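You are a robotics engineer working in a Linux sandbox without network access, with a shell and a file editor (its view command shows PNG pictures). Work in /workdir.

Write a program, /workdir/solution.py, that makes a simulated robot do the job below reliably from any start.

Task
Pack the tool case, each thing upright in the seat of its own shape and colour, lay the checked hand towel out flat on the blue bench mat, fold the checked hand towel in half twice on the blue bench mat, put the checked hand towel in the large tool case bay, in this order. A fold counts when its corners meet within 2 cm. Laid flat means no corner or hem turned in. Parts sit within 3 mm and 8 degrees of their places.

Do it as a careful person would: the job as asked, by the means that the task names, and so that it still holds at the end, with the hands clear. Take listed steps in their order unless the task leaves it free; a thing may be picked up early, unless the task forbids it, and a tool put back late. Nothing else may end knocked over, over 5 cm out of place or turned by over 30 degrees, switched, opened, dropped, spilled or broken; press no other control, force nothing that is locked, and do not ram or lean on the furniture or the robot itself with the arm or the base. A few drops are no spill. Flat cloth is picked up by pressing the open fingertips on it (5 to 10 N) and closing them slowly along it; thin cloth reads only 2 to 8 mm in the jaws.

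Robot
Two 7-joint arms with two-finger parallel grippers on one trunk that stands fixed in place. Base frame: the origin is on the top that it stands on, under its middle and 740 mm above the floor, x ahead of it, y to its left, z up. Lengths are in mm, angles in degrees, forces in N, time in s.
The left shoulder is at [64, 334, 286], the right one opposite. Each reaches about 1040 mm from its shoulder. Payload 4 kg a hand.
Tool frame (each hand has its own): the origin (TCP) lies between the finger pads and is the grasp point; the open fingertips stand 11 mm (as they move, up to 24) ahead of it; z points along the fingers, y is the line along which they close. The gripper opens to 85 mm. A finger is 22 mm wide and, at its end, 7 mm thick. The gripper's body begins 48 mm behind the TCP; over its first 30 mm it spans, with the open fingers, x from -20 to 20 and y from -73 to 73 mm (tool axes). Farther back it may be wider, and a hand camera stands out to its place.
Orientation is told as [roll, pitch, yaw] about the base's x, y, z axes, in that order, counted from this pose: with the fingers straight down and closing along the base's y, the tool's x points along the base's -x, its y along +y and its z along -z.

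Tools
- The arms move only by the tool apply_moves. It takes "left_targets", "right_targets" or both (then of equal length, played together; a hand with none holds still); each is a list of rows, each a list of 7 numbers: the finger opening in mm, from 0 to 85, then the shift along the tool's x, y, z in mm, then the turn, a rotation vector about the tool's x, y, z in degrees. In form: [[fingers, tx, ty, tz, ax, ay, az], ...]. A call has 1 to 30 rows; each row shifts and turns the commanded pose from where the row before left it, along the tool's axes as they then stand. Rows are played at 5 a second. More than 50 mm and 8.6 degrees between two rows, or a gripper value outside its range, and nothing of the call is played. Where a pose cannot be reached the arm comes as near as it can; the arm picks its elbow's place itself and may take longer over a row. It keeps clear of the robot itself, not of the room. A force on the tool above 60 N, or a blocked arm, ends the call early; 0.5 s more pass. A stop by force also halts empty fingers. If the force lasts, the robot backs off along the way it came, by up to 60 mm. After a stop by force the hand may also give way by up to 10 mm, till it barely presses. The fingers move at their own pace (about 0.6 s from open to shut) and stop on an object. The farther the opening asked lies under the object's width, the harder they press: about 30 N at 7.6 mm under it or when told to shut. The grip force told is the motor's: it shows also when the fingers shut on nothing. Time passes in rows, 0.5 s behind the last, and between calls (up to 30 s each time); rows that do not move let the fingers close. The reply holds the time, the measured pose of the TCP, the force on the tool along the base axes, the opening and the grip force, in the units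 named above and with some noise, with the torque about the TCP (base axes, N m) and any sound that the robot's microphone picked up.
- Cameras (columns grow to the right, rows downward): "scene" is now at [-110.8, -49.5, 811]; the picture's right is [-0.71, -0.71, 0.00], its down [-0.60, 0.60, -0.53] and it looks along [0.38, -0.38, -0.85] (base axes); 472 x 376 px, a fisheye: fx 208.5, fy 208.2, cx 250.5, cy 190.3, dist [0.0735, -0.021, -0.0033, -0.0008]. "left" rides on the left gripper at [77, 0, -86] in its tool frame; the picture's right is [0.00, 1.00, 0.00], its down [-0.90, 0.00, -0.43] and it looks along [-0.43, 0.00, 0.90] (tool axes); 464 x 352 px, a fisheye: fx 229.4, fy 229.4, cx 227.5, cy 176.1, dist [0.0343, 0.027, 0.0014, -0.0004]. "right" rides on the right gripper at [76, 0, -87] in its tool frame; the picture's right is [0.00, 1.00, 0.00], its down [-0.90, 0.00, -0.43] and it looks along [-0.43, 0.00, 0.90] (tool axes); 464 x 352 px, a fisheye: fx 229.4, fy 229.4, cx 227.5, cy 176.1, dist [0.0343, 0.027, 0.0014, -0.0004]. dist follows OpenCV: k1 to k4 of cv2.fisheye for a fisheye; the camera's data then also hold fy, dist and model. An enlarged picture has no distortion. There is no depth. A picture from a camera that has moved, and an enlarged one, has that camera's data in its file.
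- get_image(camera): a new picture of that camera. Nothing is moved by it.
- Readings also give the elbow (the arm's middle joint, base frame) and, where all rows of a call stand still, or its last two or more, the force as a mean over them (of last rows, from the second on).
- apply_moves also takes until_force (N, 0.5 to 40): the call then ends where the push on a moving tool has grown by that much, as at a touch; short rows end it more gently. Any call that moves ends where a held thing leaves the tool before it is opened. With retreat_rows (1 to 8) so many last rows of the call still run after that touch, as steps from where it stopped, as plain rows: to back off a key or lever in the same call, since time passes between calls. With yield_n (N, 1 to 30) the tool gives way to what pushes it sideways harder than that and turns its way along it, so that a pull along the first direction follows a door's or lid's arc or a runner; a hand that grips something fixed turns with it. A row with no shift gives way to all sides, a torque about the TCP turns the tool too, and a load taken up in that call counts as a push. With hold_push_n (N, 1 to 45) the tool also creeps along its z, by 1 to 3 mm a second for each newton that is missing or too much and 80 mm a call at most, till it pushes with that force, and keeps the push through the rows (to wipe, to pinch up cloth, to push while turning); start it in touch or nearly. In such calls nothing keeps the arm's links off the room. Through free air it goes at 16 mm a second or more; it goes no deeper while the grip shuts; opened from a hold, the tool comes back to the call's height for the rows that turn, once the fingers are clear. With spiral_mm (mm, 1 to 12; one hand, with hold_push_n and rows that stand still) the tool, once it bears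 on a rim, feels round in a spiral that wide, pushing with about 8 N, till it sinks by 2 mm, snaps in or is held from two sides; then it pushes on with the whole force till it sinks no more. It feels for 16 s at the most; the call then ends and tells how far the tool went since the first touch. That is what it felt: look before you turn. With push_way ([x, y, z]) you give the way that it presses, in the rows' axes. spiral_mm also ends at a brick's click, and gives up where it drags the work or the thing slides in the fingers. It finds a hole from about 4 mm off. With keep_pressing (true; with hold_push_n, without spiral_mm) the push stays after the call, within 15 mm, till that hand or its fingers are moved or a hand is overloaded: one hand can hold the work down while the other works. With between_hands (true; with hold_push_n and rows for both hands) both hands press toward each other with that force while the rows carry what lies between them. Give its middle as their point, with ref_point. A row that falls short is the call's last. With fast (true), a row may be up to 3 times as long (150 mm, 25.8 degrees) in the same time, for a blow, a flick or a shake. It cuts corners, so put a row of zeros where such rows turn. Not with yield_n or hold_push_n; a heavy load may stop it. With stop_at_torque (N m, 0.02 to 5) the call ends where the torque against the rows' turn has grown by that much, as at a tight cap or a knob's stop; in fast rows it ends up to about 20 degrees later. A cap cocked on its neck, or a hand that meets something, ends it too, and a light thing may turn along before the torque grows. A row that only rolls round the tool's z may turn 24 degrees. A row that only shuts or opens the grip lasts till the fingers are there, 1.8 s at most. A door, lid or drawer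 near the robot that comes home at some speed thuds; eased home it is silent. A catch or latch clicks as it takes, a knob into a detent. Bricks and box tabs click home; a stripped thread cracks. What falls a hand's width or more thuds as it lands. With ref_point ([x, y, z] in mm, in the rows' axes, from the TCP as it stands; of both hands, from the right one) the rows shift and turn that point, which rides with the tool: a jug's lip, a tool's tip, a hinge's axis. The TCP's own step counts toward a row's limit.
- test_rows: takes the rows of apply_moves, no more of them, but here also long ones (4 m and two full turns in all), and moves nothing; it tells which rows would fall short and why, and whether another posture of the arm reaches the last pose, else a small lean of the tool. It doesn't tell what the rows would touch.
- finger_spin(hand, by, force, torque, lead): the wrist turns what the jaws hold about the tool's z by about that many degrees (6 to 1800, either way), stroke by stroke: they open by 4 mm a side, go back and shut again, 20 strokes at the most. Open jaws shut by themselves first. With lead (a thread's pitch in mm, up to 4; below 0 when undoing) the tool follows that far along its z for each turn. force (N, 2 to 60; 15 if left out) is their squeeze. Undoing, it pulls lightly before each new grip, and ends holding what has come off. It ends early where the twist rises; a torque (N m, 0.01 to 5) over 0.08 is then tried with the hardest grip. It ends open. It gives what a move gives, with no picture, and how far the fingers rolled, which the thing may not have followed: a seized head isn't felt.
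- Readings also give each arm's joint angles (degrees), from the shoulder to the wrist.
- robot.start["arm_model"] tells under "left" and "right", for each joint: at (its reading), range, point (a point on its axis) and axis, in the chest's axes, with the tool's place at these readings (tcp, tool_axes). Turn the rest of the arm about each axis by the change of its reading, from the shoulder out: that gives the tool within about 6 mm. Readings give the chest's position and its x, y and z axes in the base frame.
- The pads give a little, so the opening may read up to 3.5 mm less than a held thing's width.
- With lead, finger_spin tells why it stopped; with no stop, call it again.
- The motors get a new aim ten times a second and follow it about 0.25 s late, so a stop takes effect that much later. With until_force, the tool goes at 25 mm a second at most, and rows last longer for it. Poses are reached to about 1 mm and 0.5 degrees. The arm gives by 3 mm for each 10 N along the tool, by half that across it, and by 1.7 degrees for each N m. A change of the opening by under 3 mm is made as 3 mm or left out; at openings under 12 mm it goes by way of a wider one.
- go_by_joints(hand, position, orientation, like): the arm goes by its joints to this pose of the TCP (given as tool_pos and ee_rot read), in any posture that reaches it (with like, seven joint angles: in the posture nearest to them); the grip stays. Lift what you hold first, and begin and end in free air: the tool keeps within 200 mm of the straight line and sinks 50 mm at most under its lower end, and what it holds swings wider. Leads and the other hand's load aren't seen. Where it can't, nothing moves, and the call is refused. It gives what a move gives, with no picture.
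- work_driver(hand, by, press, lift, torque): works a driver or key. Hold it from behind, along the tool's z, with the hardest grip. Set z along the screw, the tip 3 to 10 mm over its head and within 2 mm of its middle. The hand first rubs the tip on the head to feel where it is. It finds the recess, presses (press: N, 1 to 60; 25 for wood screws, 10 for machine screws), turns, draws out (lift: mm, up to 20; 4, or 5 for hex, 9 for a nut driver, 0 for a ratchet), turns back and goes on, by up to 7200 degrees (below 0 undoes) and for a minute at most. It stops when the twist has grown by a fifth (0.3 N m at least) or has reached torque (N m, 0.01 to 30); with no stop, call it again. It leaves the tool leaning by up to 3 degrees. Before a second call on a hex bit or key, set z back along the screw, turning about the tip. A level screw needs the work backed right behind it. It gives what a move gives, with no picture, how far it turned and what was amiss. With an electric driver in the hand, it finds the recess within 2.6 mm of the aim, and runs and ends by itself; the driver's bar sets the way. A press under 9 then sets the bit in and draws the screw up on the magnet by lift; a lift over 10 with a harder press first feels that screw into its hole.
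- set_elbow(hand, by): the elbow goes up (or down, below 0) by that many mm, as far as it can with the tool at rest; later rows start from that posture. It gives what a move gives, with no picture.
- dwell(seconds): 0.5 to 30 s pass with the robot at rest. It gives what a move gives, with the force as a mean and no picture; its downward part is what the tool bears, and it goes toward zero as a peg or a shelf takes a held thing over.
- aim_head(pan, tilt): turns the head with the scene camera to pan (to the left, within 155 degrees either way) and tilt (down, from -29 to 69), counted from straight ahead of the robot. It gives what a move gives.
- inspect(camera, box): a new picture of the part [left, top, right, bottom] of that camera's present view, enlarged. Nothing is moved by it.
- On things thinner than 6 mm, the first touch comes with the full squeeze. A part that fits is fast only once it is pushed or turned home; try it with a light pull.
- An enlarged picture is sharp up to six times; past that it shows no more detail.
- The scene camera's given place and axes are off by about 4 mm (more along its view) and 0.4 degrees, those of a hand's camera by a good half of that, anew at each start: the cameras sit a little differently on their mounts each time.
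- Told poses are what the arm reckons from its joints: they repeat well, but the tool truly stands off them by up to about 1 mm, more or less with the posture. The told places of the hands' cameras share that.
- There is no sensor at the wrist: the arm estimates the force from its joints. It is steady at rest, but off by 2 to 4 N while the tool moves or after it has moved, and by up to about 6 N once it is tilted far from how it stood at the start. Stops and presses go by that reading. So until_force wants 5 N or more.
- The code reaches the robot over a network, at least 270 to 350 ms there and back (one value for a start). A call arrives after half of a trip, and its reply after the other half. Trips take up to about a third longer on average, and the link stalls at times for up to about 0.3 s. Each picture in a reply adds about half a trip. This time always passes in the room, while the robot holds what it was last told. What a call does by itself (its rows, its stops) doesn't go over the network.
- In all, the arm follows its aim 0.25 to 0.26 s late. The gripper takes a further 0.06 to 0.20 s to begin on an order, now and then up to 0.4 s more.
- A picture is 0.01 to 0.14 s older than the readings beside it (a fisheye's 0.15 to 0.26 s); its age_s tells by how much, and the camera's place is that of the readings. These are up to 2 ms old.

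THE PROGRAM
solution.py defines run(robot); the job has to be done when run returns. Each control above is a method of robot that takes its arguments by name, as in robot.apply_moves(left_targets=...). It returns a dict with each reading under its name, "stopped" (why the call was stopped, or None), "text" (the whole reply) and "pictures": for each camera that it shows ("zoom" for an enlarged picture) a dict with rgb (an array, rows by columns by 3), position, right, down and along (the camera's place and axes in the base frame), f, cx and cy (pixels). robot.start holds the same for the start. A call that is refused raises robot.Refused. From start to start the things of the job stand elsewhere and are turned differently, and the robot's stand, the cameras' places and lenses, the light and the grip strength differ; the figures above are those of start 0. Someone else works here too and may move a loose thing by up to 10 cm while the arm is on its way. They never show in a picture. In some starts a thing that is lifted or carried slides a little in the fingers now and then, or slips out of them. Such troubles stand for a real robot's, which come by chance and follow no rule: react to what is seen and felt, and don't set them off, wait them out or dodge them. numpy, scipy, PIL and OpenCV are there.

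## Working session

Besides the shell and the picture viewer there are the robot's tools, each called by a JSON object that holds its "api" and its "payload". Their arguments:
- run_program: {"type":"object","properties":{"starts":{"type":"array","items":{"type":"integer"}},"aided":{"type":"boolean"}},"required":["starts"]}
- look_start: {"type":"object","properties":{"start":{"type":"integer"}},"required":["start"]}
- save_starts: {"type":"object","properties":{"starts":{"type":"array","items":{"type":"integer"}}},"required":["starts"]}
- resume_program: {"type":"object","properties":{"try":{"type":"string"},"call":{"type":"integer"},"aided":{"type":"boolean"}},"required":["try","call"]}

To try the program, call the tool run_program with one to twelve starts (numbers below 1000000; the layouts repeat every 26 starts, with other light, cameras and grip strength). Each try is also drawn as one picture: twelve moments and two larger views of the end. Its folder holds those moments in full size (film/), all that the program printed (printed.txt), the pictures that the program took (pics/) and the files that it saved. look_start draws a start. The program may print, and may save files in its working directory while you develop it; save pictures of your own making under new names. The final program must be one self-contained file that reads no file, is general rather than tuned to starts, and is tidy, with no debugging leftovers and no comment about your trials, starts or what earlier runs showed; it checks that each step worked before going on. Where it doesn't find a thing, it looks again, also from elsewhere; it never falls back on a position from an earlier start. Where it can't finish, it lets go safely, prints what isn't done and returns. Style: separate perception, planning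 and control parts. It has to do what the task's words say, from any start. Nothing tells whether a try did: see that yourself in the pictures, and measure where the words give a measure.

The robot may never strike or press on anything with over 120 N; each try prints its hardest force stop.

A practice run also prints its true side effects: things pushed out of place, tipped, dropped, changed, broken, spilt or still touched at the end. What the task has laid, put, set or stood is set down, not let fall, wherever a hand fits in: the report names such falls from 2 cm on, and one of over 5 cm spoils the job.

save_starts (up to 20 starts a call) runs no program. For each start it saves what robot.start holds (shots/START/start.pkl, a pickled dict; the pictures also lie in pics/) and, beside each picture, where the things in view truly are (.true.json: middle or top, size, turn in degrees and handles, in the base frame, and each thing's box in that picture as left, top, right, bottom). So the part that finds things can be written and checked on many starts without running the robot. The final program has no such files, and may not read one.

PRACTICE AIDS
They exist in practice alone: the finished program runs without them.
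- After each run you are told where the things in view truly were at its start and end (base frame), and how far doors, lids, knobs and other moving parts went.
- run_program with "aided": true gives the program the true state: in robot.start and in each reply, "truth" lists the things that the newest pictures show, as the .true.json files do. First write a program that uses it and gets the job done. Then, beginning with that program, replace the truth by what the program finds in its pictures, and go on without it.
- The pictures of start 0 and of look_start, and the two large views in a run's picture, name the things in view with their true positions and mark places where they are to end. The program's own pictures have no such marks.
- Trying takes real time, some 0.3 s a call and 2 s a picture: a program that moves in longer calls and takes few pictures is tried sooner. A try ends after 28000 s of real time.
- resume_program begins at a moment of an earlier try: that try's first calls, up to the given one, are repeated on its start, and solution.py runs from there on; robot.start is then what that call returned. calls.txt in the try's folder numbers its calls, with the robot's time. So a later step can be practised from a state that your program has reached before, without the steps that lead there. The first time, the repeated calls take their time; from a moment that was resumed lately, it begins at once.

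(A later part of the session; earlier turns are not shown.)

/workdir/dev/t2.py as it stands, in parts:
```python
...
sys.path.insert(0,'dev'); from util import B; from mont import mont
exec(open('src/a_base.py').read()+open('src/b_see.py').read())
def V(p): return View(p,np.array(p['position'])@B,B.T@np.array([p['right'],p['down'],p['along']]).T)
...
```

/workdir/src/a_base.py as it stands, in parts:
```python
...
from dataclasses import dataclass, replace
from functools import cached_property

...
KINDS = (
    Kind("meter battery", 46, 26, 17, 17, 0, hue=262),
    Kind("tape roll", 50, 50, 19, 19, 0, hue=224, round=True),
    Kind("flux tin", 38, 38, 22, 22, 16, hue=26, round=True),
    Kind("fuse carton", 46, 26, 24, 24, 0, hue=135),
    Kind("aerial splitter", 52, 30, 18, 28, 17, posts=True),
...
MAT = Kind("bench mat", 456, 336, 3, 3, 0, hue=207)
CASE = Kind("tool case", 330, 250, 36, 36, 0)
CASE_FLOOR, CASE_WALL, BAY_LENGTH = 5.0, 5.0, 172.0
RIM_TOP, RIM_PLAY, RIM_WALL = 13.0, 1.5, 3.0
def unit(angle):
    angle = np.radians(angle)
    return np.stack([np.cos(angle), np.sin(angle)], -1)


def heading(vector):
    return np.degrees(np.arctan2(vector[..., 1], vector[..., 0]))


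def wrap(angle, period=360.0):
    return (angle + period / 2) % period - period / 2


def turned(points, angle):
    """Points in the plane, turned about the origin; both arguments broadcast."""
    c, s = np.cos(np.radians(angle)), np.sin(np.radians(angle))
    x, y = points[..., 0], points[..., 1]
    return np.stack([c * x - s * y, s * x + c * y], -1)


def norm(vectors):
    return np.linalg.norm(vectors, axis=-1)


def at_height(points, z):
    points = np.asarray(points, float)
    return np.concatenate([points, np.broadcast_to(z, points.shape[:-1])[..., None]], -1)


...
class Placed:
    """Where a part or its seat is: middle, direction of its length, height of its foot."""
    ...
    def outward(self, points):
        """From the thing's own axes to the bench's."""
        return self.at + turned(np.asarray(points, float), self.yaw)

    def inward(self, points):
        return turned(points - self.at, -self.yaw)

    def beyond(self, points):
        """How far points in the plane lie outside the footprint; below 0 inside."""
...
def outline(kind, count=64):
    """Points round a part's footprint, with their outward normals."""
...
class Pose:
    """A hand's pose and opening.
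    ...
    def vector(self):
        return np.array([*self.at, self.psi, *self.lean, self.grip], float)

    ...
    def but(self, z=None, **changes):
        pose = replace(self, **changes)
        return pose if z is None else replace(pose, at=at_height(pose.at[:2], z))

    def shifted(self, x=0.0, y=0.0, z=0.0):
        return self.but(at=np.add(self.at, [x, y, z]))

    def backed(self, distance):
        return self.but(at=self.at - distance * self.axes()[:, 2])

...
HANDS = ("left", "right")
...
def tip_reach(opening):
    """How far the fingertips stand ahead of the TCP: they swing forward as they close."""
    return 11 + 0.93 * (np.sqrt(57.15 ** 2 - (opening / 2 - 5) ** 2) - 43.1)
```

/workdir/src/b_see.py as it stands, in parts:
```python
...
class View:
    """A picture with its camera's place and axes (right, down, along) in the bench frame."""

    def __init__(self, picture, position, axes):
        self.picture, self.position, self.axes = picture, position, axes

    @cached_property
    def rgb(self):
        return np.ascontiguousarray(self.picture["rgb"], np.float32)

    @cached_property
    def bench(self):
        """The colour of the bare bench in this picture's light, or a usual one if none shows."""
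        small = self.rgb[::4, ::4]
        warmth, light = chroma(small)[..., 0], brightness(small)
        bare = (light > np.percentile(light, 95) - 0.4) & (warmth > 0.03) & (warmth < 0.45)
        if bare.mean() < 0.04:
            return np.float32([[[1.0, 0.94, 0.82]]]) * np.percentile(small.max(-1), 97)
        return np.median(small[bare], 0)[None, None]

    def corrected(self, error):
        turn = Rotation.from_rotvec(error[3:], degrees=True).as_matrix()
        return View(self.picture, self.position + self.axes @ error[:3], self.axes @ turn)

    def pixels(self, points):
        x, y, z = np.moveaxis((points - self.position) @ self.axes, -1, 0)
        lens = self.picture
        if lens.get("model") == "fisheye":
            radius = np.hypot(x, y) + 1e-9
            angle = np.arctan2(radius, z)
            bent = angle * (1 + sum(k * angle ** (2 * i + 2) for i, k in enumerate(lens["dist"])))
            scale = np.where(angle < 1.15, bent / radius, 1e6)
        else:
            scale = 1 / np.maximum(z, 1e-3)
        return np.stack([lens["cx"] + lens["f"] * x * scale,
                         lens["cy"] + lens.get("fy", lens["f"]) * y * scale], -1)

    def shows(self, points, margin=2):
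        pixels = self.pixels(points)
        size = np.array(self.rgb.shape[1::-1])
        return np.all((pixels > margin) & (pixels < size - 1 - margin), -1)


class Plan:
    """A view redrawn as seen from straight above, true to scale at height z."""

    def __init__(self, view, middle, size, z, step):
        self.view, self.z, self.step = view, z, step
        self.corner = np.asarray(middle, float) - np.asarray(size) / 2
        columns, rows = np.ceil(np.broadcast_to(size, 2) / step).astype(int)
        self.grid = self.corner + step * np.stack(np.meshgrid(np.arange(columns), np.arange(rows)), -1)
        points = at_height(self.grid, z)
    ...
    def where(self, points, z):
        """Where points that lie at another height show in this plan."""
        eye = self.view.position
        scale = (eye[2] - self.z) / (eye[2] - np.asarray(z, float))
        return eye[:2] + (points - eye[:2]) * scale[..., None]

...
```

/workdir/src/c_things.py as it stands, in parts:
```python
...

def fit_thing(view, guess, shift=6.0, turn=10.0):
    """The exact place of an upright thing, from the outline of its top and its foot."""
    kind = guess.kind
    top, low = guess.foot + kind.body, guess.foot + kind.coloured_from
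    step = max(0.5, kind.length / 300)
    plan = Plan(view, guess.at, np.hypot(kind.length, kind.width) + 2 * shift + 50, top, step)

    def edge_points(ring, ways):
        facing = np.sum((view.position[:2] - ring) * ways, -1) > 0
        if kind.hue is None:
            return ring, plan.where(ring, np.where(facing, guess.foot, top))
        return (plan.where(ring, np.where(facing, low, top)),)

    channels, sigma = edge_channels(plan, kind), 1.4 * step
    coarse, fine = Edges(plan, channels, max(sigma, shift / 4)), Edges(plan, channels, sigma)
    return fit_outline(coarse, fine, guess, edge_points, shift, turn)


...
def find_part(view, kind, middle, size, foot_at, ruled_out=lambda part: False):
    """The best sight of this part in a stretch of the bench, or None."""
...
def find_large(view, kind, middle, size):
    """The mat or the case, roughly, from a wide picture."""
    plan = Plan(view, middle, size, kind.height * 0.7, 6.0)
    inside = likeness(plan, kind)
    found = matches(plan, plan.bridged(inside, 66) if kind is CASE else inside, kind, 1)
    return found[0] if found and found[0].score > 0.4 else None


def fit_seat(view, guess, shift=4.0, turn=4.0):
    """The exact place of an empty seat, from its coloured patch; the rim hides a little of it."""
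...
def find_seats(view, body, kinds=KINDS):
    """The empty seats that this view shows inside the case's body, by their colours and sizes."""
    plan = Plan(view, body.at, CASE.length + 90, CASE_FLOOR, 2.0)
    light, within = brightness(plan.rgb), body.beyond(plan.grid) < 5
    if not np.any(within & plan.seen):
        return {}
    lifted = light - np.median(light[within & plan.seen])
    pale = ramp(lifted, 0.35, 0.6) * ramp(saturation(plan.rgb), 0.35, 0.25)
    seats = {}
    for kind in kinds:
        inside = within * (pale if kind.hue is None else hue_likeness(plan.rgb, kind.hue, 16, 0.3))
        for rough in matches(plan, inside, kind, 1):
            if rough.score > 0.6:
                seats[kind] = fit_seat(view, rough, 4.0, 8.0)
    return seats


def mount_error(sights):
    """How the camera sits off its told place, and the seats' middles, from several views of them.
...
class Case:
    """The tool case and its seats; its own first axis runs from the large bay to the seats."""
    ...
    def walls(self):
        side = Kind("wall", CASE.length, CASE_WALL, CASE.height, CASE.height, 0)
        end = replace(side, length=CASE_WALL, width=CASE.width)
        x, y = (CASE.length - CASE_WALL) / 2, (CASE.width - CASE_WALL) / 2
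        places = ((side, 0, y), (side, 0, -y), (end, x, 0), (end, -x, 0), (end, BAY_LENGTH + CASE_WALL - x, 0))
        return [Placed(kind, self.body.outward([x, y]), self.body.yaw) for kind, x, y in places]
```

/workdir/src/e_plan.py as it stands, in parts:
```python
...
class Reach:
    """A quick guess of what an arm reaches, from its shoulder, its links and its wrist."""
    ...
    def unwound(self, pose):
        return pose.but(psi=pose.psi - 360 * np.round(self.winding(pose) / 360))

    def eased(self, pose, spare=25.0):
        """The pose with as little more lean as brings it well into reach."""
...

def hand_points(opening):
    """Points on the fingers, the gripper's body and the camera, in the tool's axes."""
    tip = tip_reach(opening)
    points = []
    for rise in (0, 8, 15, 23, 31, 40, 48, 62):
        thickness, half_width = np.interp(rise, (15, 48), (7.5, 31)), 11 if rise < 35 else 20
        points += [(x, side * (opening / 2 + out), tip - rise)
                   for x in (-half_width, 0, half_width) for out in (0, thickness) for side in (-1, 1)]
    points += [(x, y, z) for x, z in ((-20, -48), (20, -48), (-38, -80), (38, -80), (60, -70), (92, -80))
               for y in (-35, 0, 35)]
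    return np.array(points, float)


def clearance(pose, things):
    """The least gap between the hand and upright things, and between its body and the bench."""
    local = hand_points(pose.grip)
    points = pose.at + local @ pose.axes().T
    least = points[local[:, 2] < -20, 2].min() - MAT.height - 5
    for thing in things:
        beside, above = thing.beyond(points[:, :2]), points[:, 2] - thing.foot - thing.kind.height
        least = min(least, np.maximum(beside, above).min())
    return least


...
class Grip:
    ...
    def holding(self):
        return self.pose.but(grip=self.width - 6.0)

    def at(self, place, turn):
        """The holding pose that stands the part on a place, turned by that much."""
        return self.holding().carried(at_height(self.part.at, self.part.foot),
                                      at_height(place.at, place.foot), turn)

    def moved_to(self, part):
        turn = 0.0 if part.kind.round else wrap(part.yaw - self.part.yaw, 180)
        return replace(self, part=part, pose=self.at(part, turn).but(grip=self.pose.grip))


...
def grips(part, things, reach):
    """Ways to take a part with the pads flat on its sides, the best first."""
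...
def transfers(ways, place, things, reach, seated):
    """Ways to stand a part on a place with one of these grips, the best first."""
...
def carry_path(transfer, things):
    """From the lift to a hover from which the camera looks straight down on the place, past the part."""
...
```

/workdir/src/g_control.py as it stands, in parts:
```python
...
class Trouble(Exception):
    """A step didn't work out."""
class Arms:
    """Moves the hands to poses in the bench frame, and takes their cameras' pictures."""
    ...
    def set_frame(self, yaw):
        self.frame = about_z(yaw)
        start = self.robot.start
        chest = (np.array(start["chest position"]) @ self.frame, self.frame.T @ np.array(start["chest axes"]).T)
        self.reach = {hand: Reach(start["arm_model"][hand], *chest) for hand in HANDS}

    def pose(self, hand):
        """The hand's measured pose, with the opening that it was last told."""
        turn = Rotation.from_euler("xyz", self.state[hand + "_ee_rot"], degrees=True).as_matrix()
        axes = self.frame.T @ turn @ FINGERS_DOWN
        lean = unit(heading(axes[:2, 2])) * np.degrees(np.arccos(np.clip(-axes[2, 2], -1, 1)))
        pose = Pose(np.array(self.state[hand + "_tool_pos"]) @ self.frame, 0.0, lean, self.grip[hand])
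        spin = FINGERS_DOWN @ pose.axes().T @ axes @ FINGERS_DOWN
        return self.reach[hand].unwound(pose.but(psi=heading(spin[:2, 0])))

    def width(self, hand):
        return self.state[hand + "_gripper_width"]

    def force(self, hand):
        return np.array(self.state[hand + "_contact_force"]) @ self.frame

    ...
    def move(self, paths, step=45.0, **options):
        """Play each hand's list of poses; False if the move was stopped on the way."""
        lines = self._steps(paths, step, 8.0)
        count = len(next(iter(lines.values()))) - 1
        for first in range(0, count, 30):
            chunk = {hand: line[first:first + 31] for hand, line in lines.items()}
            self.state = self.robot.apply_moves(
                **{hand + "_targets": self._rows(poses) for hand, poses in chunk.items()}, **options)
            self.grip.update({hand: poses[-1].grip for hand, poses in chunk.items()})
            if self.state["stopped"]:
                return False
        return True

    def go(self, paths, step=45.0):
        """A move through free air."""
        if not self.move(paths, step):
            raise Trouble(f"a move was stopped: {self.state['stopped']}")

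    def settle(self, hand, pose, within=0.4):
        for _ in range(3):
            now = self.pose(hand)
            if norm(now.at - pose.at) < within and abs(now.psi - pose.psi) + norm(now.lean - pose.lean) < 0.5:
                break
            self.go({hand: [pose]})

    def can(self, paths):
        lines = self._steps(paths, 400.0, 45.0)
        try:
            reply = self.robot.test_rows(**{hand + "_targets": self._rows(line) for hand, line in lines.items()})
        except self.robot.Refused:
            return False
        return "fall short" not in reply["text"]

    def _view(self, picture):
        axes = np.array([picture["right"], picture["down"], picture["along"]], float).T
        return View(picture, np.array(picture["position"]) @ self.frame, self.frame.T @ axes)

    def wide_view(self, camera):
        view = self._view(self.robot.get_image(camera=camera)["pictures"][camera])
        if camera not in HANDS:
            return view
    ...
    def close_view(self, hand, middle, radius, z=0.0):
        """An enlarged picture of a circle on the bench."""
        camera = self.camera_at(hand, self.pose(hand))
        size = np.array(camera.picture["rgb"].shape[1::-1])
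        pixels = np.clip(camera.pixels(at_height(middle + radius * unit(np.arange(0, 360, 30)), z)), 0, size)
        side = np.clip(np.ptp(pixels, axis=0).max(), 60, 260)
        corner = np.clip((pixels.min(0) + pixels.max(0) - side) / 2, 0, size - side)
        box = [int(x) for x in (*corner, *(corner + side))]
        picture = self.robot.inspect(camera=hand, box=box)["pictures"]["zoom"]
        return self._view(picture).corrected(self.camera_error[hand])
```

```bash
cd /workdir; python3 - <<'E'
s=open('src/b_see.py').read()
s=s.replace('''    """A picture with its camera's place and axes (right, down, along) in the bench frame."""

    def __init__(self, picture, position, axes):
        self.picture, self.position, self.axes = picture, position, axes
''','''    """A picture with its camera's place and axes (right, down, along) in the bench frame.

    in_the_way holds clouds of points, each round a solid that hides what lies behind it.
    """

    def __init__(self, picture, position, axes, in_the_way=()):
        self.picture, self.position, self.axes, self.in_the_way = picture, position, axes, in_the_way

    @cached_property
    def clear(self):
        clear = np.zeros(self.rgb.shape[:2], np.uint8)
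        clear[3:-3, 3:-3] = 1
        for solid in self.in_the_way:
            hull = cv2.convexHull(np.clip(self.pixels(solid), -9000, 9000).astype(np.int32))
            cv2.fillConvexPoly(clear, hull, 0)
            cv2.polylines(clear, [hull], True, 0, int(self.picture["f"] / 18))
        return clear > 0
''')
s=s.replace("return View(self.picture, self.position + self.axes @ error[:3], self.axes @ turn)","return View(self.picture, self.position + self.axes @ error[:3], self.axes @ turn, self.in_the_way)")
a=s.index("    def shows("); b=s.index("class Plan")
s=s[:a]+'''    def shows(self, points):
        last = np.array(self.clear.shape[::-1]) - 1
        columns, rows = np.moveaxis(np.clip(self.pixels(points), 0, last).astype(int), -1, 0)
        return self.clear[rows, columns]


'''+s[b:]
s=s.replace("scale = np.where(angle < 1.15, bent / radius, 1e6)","scale = np.where(angle < 1.2, bent, 3 * angle) / radius")
open('src/b_see.py','w').write(s)
s=open('src/c_things.py').read()
s=s.replace('''            if rough.score > 0.6:
''','''            if rough.score > 0.6 and view.shows(at_height(rough.outward(outline(kind, 24)[0]), plan.z)).all():
''')
s=s.replace("top, low = guess.foot + kind.body, guess.foot + kind.coloured_from","top, low = guess.foot + kind.body, max(guess.foot + kind.coloured_from, hidden_below)")
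s=s.replace("def fit_thing(view, guess, shift=6.0, turn=10.0):","def fit_thing(view, guess, shift=6.0, turn=10.0, hidden_below=0.0):")
s=s.replace("np.where(facing, guess.foot, top))","np.where(facing, max(guess.foot, hidden_below), top))")
open('src/c_things.py','w').write(s)
s=open('src/e_plan.py').read()
a=s.index("def hand_points"); b=s.index("def clearance")
s=s[:a]+'''def hand_solids(opening):
    """Points round each pad, each finger's links, the gripper's body and the camera, in the tool's axes."""
    def finger(side, rises):
        return np.array([(x * (11 if rise < 35 else 20), side * (opening / 2 + out), tip_reach(opening) - rise)
                         for rise in rises for x in (-1, 0, 1) for out in (0, np.interp(rise, (15, 48), (7.5, 31)))])

    def across(*places):
        return np.array([(x, y, z) for x, z in places for y in (-35, 0, 35)], float)

    return ([finger(side, rises) for side in (-1, 1) for rises in ((0, 8, 15), (15, 23, 31, 40, 48, 62))]
            + [across((-20, -48), (20, -48), (-38, -80), (38, -80)), across((60, -70), (92, -80))])


'''+s[b:]
s=s.replace("local = hand_points(pose.grip)","local = np.vstack(hand_solids(pose.grip))")
s=s.replace("def hand_solids(opening)","@lru_cache(maxsize=64)\ndef hand_solids(opening)")
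open('src/e_plan.py','w').write(s)
s=open('src/a_base.py').read()
s=s.replace("import cached_property","import cached_property, lru_cache")
open('src/a_base.py','w').write(s)
s=open('src/g_control.py').read()
s=s.replace('''        self.reach = {hand: Reach(start["arm_model"][hand], *chest) for hand in HANDS}
''','''        self.reach = {hand: Reach(start["arm_model"][hand], *chest) for hand in HANDS}
        self.psi = {}
''')
s=s.replace('''        return self.reach[hand].unwound(pose.but(psi=heading(spin[:2, 0])))
''','''        pose = pose.but(psi=heading(spin[:2, 0]))
        if hand not in self.psi:
            return self.reach[hand].unwound(pose)
        return pose.but(psi=self.psi[hand] + wrap(pose.psi - self.psi[hand]))
''')
s=s.replace('''            self.grip.update({hand: poses[-1].grip for hand, poses in chunk.items()})
''','''            for hand, poses in chunk.items():
                self.grip[hand], self.psi[hand] = poses[-1].grip, poses[len(poses) // 2].psi
''')
s=s.replace('''    def _view(self, picture):
        axes = np.array([picture["right"], picture["down"], picture["along"]], float).T
        return View(picture, np.array(picture["position"]) @ self.frame, self.frame.T @ axes)

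    def wide_view(self, camera):
        view = self._view(self.robot.get_image(camera=camera)["pictures"][camera])
''','''    def _view(self, picture, camera):
        axes = np.array([picture["right"], picture["down"], picture["along"]], float).T
        solids = []
        if camera in HANDS:
            pose = self.pose(camera)
            solids = [pose.at + solid @ pose.axes().T for solid in hand_solids(round(self.width(camera)))[:5]]
        return View(picture, np.array(picture["position"]) @ self.frame, self.frame.T @ axes, solids)

    def wide_view(self, camera):
        view = self._view(self.robot.get_image(camera=camera)["pictures"][camera], camera)
''')
s=s.replace("return self._view(picture).corrected","return self._view(picture, hand).corrected")
open('src/g_control.py','w').write(s)
E
cat > src/h_pack.py <<'E'


# =============================================================================
# The job: finding the way round the bench, and packing the case
# =============================================================================

class Bench:
    """What has been seen on the bench. The right hand works at the case."""

    def __init__(self, arms):
        self.arms = arms
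        self.mat = self.case = None

    def find_mat(self):
        for pan in (None, -45, 0, -90, 45, 90):
            if pan is not None:
                self.arms.robot.aim_head(pan=pan, tilt=55)
            view = self.arms.wide_view("scene")
            mat = find_large(view, MAT, (0, 0), 2000)
            if mat:
                mat = fit_thing(view, mat, 10.0, 4.0)
                yaw = mat.yaw + (180 if mat.at @ unit(mat.yaw) < 0 else 0)
                self.arms.set_frame(yaw)
                self.mat = replace(mat, at=turned(mat.at, -yaw), yaw=0.0)
                return
        raise Trouble("the blue mat is not to be seen")

    def go_to_look(self, spot, z, psi=180.0, hand="right"):
        """Bring the hand's camera to look down on a spot; False if it can't get there."""
        arms, reach = self.arms, self.arms.reach[hand]
        pose = reach.eased(reach.unwound(Pose(at_height(spot, z), psi, grip=arms.grip[hand])))
        path = over(arms.pose(hand), pose)
        if not arms.can({hand: path}):
            return False
        arms.go({hand: path})
        return True

    def find_case(self):
        """Find the case and its seats; seeing them from all sides also shows how the camera sits."""
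        arms = self.arms
        for offset in ((300, -75), (450, -75), (300, 75), (0, -200)):
            if not self.go_to_look(self.mat.outward(offset), 330, 270):
                continue
            view = arms.wide_view("right")
            body = find_large(view, CASE, view.position[:2], 1000)
            seats = find_seats(view, body) if body else {}
            if len(seats) >= 3:
                break
        else:
            raise Trouble("the tool case is not to be seen")
        overview, middle = view, np.mean([seat.at for seat in seats.values()], 0)
        sights = []
        for offset, z, psi in (((0, 0), 150, 270), ((-25, 60), 110, 190), ((-25, -60), 110, 170), ((0, 0), 150, 90)):
            if self.go_to_look(middle + offset, z, psi):
                view = arms.close_view("right", middle + offset, z, CASE_FLOOR)
                sights.append((view, find_seats(view, body)))
                seats.update(sights[-1][1])
        error, middles = mount_error(sights)
        arms.camera_error["right"] = error
        overview = overview.corrected(error)
        self.mat = fit_thing(overview, self.mat, 15.0, 2.5)
        self.case = Case(fit_thing(overview, body, 15.0, 4.0),
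                         {kind: replace(seats[kind], at=at) for kind, at in middles.items()})

    def foot_at(self, point):
        if self.case.body.beyond(point) < 0:
            return CASE_FLOOR
        return MAT.height if self.mat.beyond(point) < 0 else 0.0


class Packer:
    """Packs the parts into their seats, one by one, and checks each."""

    def __init__(self, bench):
        self.bench, self.arms, self.reach = bench, bench.arms, bench.arms.reach["right"]
        self.loose, self.packed = {}, {}

    def run(self):
        wanted = [kind for kind in KINDS if kind in self.bench.case.layout]
        tries = dict.fromkeys(wanted, 0)
        self.search(wanted)
        while True:
            left = [kind for kind in wanted if kind not in self.packed and tries[kind] < 7]
            if not left:
                return [kind for kind in KINDS if kind not in self.packed]
            kind = min(left, key=lambda kind: self.awkwardness(kind) + 2 * tries[kind])
            tries[kind] += 1
            try:
                self.pack(kind)
            except Trouble as trouble:
                print(f"{kind.name}: {trouble}")
                self.let_go()

    # ---- looking for parts

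    def search_spots(self):
        mat, case = self.bench.mat, self.bench.case.body
        far = mat.inward(case.at)[0] + CASE.length / 2 - 70
        lines = ((-MAT.width / 2 - 65, far), (-70, far - 160), (90, far - 160), (MAT.width / 2 + 50, far))
        return [mat.outward([x, y]) for y, first in lines for x in np.arange(first, -MAT.length / 2 - 130, -165)]

    def search(self, kinds, near=None):
        """Look along the bench, or outward from a place, till these parts are found."""
        for kind in kinds:
            self.loose.pop(kind, None)
        spots = self.search_spots()
        if near is not None:
            spots = [near] + sorted(spots, key=lambda spot: norm(spot - near))
        for spot in spots:
            if all(kind in self.loose and self.loose[kind].score > 0.62 for kind in kinds):
                return
            if self.bench.go_to_look(spot, 200):
                self.note_parts(self.arms.close_view("right", spot, 140), kinds, spot, 340)

    def note_parts(self, view, kinds, spot, size):
        def ruled_out(part):
            seat = self.bench.case.seat(part.kind)
            taken = [other for other in (*self.loose.values(), *self.packed.values())
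                     if other.kind is not part.kind and (other.kind.hue is not None or other.score > part.score)]
            return norm(part.at - seat.at) < 12 or any(other.beyond(part.at) < 5 for other in taken)

        for kind in sorted(kinds, key=lambda kind: kind.hue is None):
            part = find_part(view, kind, spot, size, self.bench.foot_at, ruled_out)
            if part and (kind not in self.loose or part.score > self.loose[kind].score):
                self.loose[kind] = part

    # ---- choosing what to do

    def things_but(self, kind):
        others = [part for part in (*self.loose.values(), *self.packed.values()) if part.kind is not kind]
        return others + self.bench.case.walls()

    def awkwardness(self, kind):
        """Low parts go first, so that the fingers pass over them later; hemmed-in ones wait."""
        if kind not in self.loose:
            return 30.0
        ways = grips(self.loose[kind], self.things_but(kind), self.reach)
        return 0.7 * KINDS.index(kind) + (ways[0].cost if ways else 25.0)

    def plan(self, part):
        """The best transfer that the arm can make: to the seat, or else to the mat for a new grip."""
        things = self.things_but(part.kind)
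        ways = grips(part, things, self.reach)
        found = transfers(ways, self.bench.case.seat(part.kind), things, self.reach, True)[:8]
        rest = max((Placed(part.kind, self.bench.mat.outward([x, y]), 0.0, MAT.height)
                    for x in (150, 60) for y in (-40, 40)),
                   key=lambda spot: min(70.0, *(thing.beyond(spot.at) for thing in things)))
        found += [replace(way, cost=way.cost + 3) for way in transfers(ways, rest, things, self.reach, False)[:14]]
        for transfer in sorted(found, key=lambda way: way.cost):
            grip = transfer.grip.pose
            path = over(self.arms.pose("right"), grip.backed(85)) + [grip] + carry_path(transfer, things)
            if self.arms.can({"right": path + [transfer.pose()]}):
                return transfer
        raise Trouble("no grip is in reach")

    # ---- doing it

    def pack(self, kind):
        if kind not in self.loose:
            self.search([kind])
        transfer = self.approach(kind)
        self.take(transfer)
        if transfer.seated:
            transfer = self.aim_at_seat(transfer)
        self.set_down(transfer)
        self.check(transfer)

    def approach(self, kind):
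        """Stand over the part, and make sure that it is still where it was."""
        for _ in range(5):
            if kind not in self.loose:
                raise Trouble("it is not to be seen")
            part = self.loose[kind]
            transfer = self.plan(part)
            self.arms.go({"right": over(self.arms.pose("right"), transfer.grip.pose.backed(85).but(grip=85))})
            view = self.arms.close_view("right", part.at, kind.length / 2 + 35, part.foot + kind.body)
            seen = find_part(view, kind, part.at, kind.length + 70, lambda at: part.foot)
            if not seen:
                self.search([kind], near=part.at)
                continue
            self.loose[kind] = seen
            turn = 0.0 if kind.round else wrap(seen.yaw - part.yaw, 180)
            if norm(seen.at - part.at) < 8 and abs(turn) < 6:
                return replace(transfer, grip=transfer.grip.moved_to(seen), turn=transfer.turn - turn)
        raise Trouble("it doesn't stay in one place")

    def take(self, transfer):
        arms, grip = self.arms, transfer.grip
        above = grip.pose.shifted(z=grip.part.kind.height + 4)
        arms.go({"right": [above]})
        arms.settle("right", above, 0.7)
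        if not arms.move({"right": [grip.pose]}, 4.0, until_force=12):
            raise Trouble("the fingers came down on something")
        arms.go({"right": [grip.holding()] * 2})
        if abs(arms.width("right") + 1.5 - grip.width) > 3.5:
            raise Trouble("the fingers did not close on it as they should")
        arms.go({"right": carry_path(transfer, self.things_but(grip.part.kind))}, 35.0)
        if arms.width("right") < grip.width - 5:
            raise Trouble("it slipped out")

    def aim_at_seat(self, transfer):
        seat = transfer.place
        view = self.arms.close_view("right", seat.at, seat.kind.length / 2 + 25, CASE_FLOOR)
        seen = fit_seat(view, seat, 6.0, 4.0)
        if seen.score < 0.35:
            raise Trouble("its seat is not where it was")
        turn = 0.0 if seat.kind.round else seen.yaw - seat.yaw
        return replace(transfer, place=seen, turn=transfer.turn + turn)

    def set_down(self, transfer):
        arms, pose = self.arms, transfer.pose()
        near = pose.shifted(z=RIM_TOP - CASE_FLOOR + 6)
        arms.go({"right": [pose.but(z=max(arms.pose("right").at[2], near.at[2])), near]}, 25.0)
        arms.settle("right", near)
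        arms.move({"right": [pose.shifted(z=-0.5)]}, 1.6, until_force=8)
        if transfer.seated and arms.pose("right").at[2] > pose.at[2] + 3.5:
            down = [float(x) for x in -arms.pose("right").axes()[2]]
            arms.move({"right": [arms.pose("right")] * 3}, hold_push_n=10, spiral_mm=7, push_way=down)
        opened = arms.pose("right").but(grip=transfer.grip.width + 6)
        arms.go({"right": [opened, opened, opened.shifted(z=45)]}, 15.0)
        self.loose[transfer.place.kind] = transfer.place

    def check(self, transfer):
        place, kind = transfer.place, transfer.place.kind
        if not transfer.seated:
            return
        self.arms.go({"right": [transfer.pose().backed(85).but(grip=85)]})
        view = self.arms.close_view("right", place.at, kind.length / 2 + 25, place.foot + kind.body)
        seen = fit_thing(view, place, 8.0, 10.0, RIM_TOP)
        if seen.score < 0.3 or norm(seen.at - place.at) > 3.0 or abs(seen.yaw - place.yaw) > 6:
            self.loose[kind] = replace(seen, foot=CASE_FLOOR + 3)
            raise Trouble("it doesn't sit in its seat")
        self.packed[kind] = self.loose.pop(kind)

    def let_go(self):
        pose = self.arms.pose("right")
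        opened = pose.but(grip=min(85.0, self.arms.width("right") + 10))
        self.arms.move({"right": [opened, opened.but(z=max(pose.at[2], 110))]}, 25.0)
        self.arms.move({"right": [self.arms.pose("right").but(grip=85)]})
E
cat >> src/e_plan.py <<'E'


def over(start, end, height=100.0):
    """A path that keeps the fingers above the things on the bench."""
    path = [start.but(z=height)] if start.at[2] < height - 25 else []
    return path + ([end.but(z=height), end] if end.at[2] < height - 25 else [end])
E
cat > dev/harness.py <<'E'


# ---------------------------------------------------------------- dev harness
import os, pickle, time, traceback, sys
np.set_printoptions(precision=1, suppress=True, linewidth=220)
cv2.setNumThreads(1)
START = int(os.getcwd().split('start')[-1]) if 'start' in os.getcwd() else 0
_LOG = open('log.txt', 'w'); _T0 = time.time(); _A = [None]; _N = [0]; TRUTH = {}
def log(*a):
    A = _A[0]
    print(f"[{A.state['clock'] if A else 0:.0f}|{time.time()-_T0:.0f}|c{_N[0]}]", *a, file=_LOG, flush=True)
_print = print
def print(*a, **k):
    _print(*a, **k)
    if 'file' not in k: log('PRINT', *a)
def _caller():
    f = sys._getframe(2); names = []
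    while f and len(names) < 3:
        if f.f_code.co_name not in ('go', 'move', '_move', 'run', '<lambda>', '_w', 'dev'): names.append(f.f_code.co_name)
        f = f.f_back
    return '<'.join(names[:2])
class Spy:
    def __init__(s, r): s.r = r; s.start = r.start; s.Refused = r.Refused; s.last = None; s.note(r.start)
    def note(s, o):
        for t in o.get('truth', None) or []: TRUTH[t['name']] = t
        s.last = o
    def __getattr__(s, n):
        f = getattr(s.r, n)
        def g(**k):
            _N[0] += 1
            o = f(**k); s.note(o); return o
        return g
_init = Arms.__init__
def _i(s, r): _init(s, r); _A[0] = s
Arms.__init__ = _i
_mv = Arms.move
def _move(s, paths, step=45.0, **o):
    ok = _mv(s, paths, step, **o)
    extra = [l for l in s.state['text'].split('\n') if l and not l.startswith(('clock', 'left_', 'right_', 'chest', 'head', 'left joints', 'right joints', 'truth'))]
    log(_caller(), *[f"{h[0]} {s.pose(h).vector()} e{(s.pose(h).vector()-paths[h][-1].vector())[:4]} w{s.width(h)} gf{s.state[h+'_gripper_force']} F{s.force(h)} j{np.round(s.state[h+'_joint angles']).astype(int).tolist()}" for h in paths], s.state['stopped'] or '', *extra)
    return ok
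Arms.move = _move
_can = Arms.can
def _c(s, paths):
    ok = _can(s, paths)
    if not ok: log('cannot', _caller(), [p.vector().round().astype(int).tolist() for h in paths for p in paths[h][:3]], s.robot.last['text'][:260].replace('\n', ' '))
    return ok
Arms.can = _c
def tr(name):
    t = TRUTH.get(name)
    if not t: return None
    F = _A[0].frame
    if 'own_corners' in t: return np.array(t['own_corners']) @ F
    return np.r_[np.array(t['centre']) @ F, t['yaw'] - heading(F[:2, 0]) + (90 if name == 'fuse carton' else 0), t['tilt']]
os.makedirs('views', exist_ok=True)
def _wrapview(name):
    f = getattr(Arms, name)
    def _w(s, *a, **k):
        v = f(s, *a, **k); who = _caller(); fresh = {t['name']: t for t in s.robot.last.get('truth', None) or []}
        pickle.dump(dict(picture=v.picture, position=v.position, axes=v.axes, solids=v.in_the_way, truth=fresh, frame=s.frame, who=who, args=a, pose={h: s.pose(h).vector() for h in HANDS}), open(f'views/{_N[0]:04d}.pkl', 'wb'))
        t = fresh.get('checked hand towel')
        log('view', who, a[0], *([np.round(tr(t['name'])).astype(int).tolist(), 'open', t['lies_open'], 'top', t['top_z']] if t and SHOW_TOWEL[0] else []))
        return v
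    setattr(Arms, name, _w)
SHOW_TOWEL = [False]
_wrapview('wide_view'); _wrapview('close_view')
def _show(p):
    if not isinstance(p, Placed): return p
    t = tr(p.kind.name) if p.kind.name != 'bench mat' else None
    return f"{p.kind.name} {p.at} yaw {p.yaw:.1f} foot {p.foot:.1f} s{p.score:.2f}" + (f" TRUE {t} err {p.at-t[:2]} {wrap(p.yaw-t[3],180):.1f}" if t is not None else '')
def trace(name, show=_show, owner=None):
    f = getattr(owner, name) if owner else globals()[name]
    def _w(*a, **k):
        o = f(*a, **k)
        if o is not None and (owner or sys._getframe(1).f_code.co_name not in ('find_part', 'find_seats')): log(' ', name, show(o))
        return o
    if owner: setattr(owner, name, _w)
    else: globals()[name] = _w
for _n in ('find_part', 'fit_thing', 'fit_seat', 'find_large'): trace(_n)
trace('find_seats', lambda o: [(k.name.split()[1], p.at.round(1).tolist(), round(p.score, 2)) for k, p in o.items()])
trace('mount_error', lambda o: (o[0].round(2).tolist(), [(k.name.split()[1], p.round(1).tolist()) for k, p in o[1].items()]))
trace('plan', lambda t: f"{t.grip.part.kind.name} grip {t.grip.pose.vector()} -> {t.pose().vector()} cost {t.grip.cost:.1f}/{t.cost:.1f} seated {t.seated}", Packer)
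_run = globals().get('run')
def run(robot):
    try: (globals().get('dev') or _run)(Spy(robot))
    except BaseException:
        log(traceback.format_exc()); _print(traceback.format_exc()[-600:])
    log('end, cpu', time.process_time())
E
cat > dev/build.sh <<'E'
#!/bin/bash
# build.sh [tail file]: dev build; build.sh final: clean build
cd /workdir
if [ "$1" = final ]; then cat src/*.py > solution.py; else cat src/*.py dev/harness.py $1 > solution.py; fi
python3 -m py_compile solution.py
E
chmod +x dev/build.sh
cat > dev/tail_pack.py <<'E'
_aim=Packer.aim_at_seat
def _aim2(s,t):
    held=t.grip.part; now=s.arms.pose('right'); g=t.grip.holding()
    foot=now.at+now.axes()@g.axes().T@(at_height(held.at,held.foot)-g.at)
    exp=Placed(held.kind,foot[:2],held.yaw+now.psi-g.psi,foot[2])
    v=s.arms.close_view('right',exp.at,held.kind.length/2+15,exp.foot+held.kind.body)
    log('   held expected',_show(exp)); fit_thing(v,exp)
    return _aim(s,t)
Packer.aim_at_seat=_aim2
def dev(robot):
    arms=Arms(robot); bench=Bench(arms); bench.find_mat(); bench.find_case()
    print('left',[k.name for k in Packer(bench).run()])
E
dev/build.sh dev/tail_pack.py
```

```text
(no output)
```

{"api": "run_program", "payload": {"starts": [2,6], "aided": true}}

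```text
start 2: the program ran to its end; ended at 1061 s after 801 calls; force stops 0; side effects: none; picture: runs/016_start2/film.png
truly, at the start (base frame, mm): solder reel middle [227.0, -470.0, 15.0], turned -146.0 degrees; signal finder middle [272.0, -550.0, 17.0], turned 72.0 degrees; flux tin middle [182.0, -400.0, 11.0], turned -103.0 degrees; aerial splitter middle [335.0, -629.0, 14.0], turned -76.0 degrees; fuse carton middle [445.0, -650.0, 12.0], turned -127.0 degrees; tape roll middle [431.0, -732.0, 10.0], turned -99.0 degrees; meter battery middle [526.0, -777.0, 9.0], turned -133.0 degrees; power adaptor middle [566.0, -833.0, 23.0], turned -47.0 degrees; checked hand towel middle [669.0, -272.0, 19.0], its own corners [[649.0, -323.0, 1.0], [561.0, -227.0, 2.0], [594.0, -211.0, 1.0], [771.0, -286.0, 1.0]], 21% lying open; blue bench mat top [332.0, -269.0, 3.0], turned -45.0 degrees; large tool case bay top [552.0, -530.0, 5.0], turned -45.0 degrees
truly, at the end (base frame, mm): solder reel middle [624.0, -731.0, 20.0], turned 139.0 degrees; signal finder middle [699.0, -569.0, 22.0], turned 134.0 degrees; flux tin middle [409.0, -404.0, 14.0], turned -98.0 degrees; aerial splitter middle [653.0, -608.0, 19.0], turned -46.0 degrees; fuse carton middle [445.0, -650.0, 12.0], turned -127.0 degrees; tape roll middle [699.0, -655.0, 15.0], turned -97.0 degrees; meter battery middle [617.0, -639.0, 14.0], turned -45.0 degrees; power adaptor middle [581.0, -677.0, 28.0], turned -46.0 degrees; checked hand towel middle [669.0, -272.0, 19.0], its own corners [[649.0, -323.0, 1.0], [561.0, -227.0, 2.0], [594.0, -211.0, 1.0], [771.0, -286.0, 1.0]], 21% lying open; blue bench mat top [332.0, -269.0, 3.0], turned -45.0 degrees; large tool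 case bay top [548.0, -522.0, 5.0], turned -46.0 degrees; tool case middle [600.0, -575.0, 18.0], turned -46.0 degrees
fuse carton: it doesn't stay in one place
aerial splitter: it doesn't sit in its seat
flux tin: it doesn't sit in its seat
fuse carton: it doesn't stay in one place
aerial splitter: it doesn't sit in its seat
fuse carton: it doesn't stay in one place
aerial splitter: it doesn't sit in its seat
fuse carton: it doesn't stay in one place
aerial splitter: it doesn't sit in its seat
fuse carton: it doesn't stay in one place
fuse carton: it doesn't stay in one place
fuse carton: it doesn't stay in one place
signal finder: it is not to be seen
left ['flux tin', 'fuse carton']

start 6: the program ran to its end; ended at 710 s after 618 calls; force stops 0; side effects: none; picture: runs/016_start6/film.png
truly, at the start (base frame, mm): solder reel middle [230.0, -521.0, 15.0], turned -146.0 degrees; signal finder middle [157.0, -435.0, 17.0], turned 116.0 degrees; flux tin middle [323.0, -541.0, 11.0], turned -148.0 degrees; aerial splitter middle [346.0, -647.0, 14.0], turned -172.0 degrees; fuse carton middle [433.0, -668.0, 12.0], turned -70.0 degrees; tape roll middle [268.0, -584.0, 10.0], turned 142.0 degrees; meter battery middle [470.0, -744.0, 9.0], turned 11.0 degrees; power adaptor middle [559.0, -823.0, 23.0], turned -30.0 degrees; checked hand towel middle [657.0, -214.0, 22.0], its own corners [[667.0, -289.0, 1.0], [530.0, -219.0, 2.0], [620.0, -153.0, 10.0], [711.0, -300.0, 17.0]], 25% lying open; blue bench mat top [332.0, -269.0, 3.0], turned -45.0 degrees; large tool case bay top [552.0, -530.0, 5.0], turned -45.0 degrees; tool case middle [605.0, -583.0, 18.0], turned -45.0 degrees
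truly, at the end (base frame, mm): solder reel middle [629.0, -738.0, 20.0], turned -162.0 degrees; signal finder middle [704.0, -574.0, 22.0], turned 135.0 degrees; flux tin middle [663.0, -704.0, 16.0], turned -147.0 degrees; aerial splitter middle [657.0, -614.0, 19.0], turned 135.0 degrees; fuse carton middle [433.0, -668.0, 12.0], turned -70.0 degrees; tape roll middle [705.0, -660.0, 15.0], turned 140.0 degrees; meter battery middle [623.0, -646.0, 14.0], turned -45.0 degrees; power adaptor middle [588.0, -684.0, 28.0], turned -45.0 degrees; checked hand towel middle [657.0, -214.0, 22.0], its own corners [[667.0, -289.0, 1.0], [530.0, -219.0, 2.0], [620.0, -153.0, 10.0], [711.0, -300.0, 17.0]], 25% lying open; blue bench mat top [332.0, -269.0, 3.0], turned -45.0 degrees; large tool case bay top [552.0, -530.0, 5.0], turned -45.0 degrees; tool case middle [605.0, -583.0, 18.0], turned -45.0 degrees
meter battery: it doesn't stay in one place
meter battery: it doesn't stay in one place
fuse carton: it doesn't stay in one place
fuse carton: it doesn't stay in one place
fuse carton: it doesn't stay in one place
fuse carton: it doesn't stay in one place
fuse carton: it doesn't stay in one place
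fuse carton: it doesn't stay in one place
fuse carton: it doesn't stay in one place
left ['fuse carton']
```

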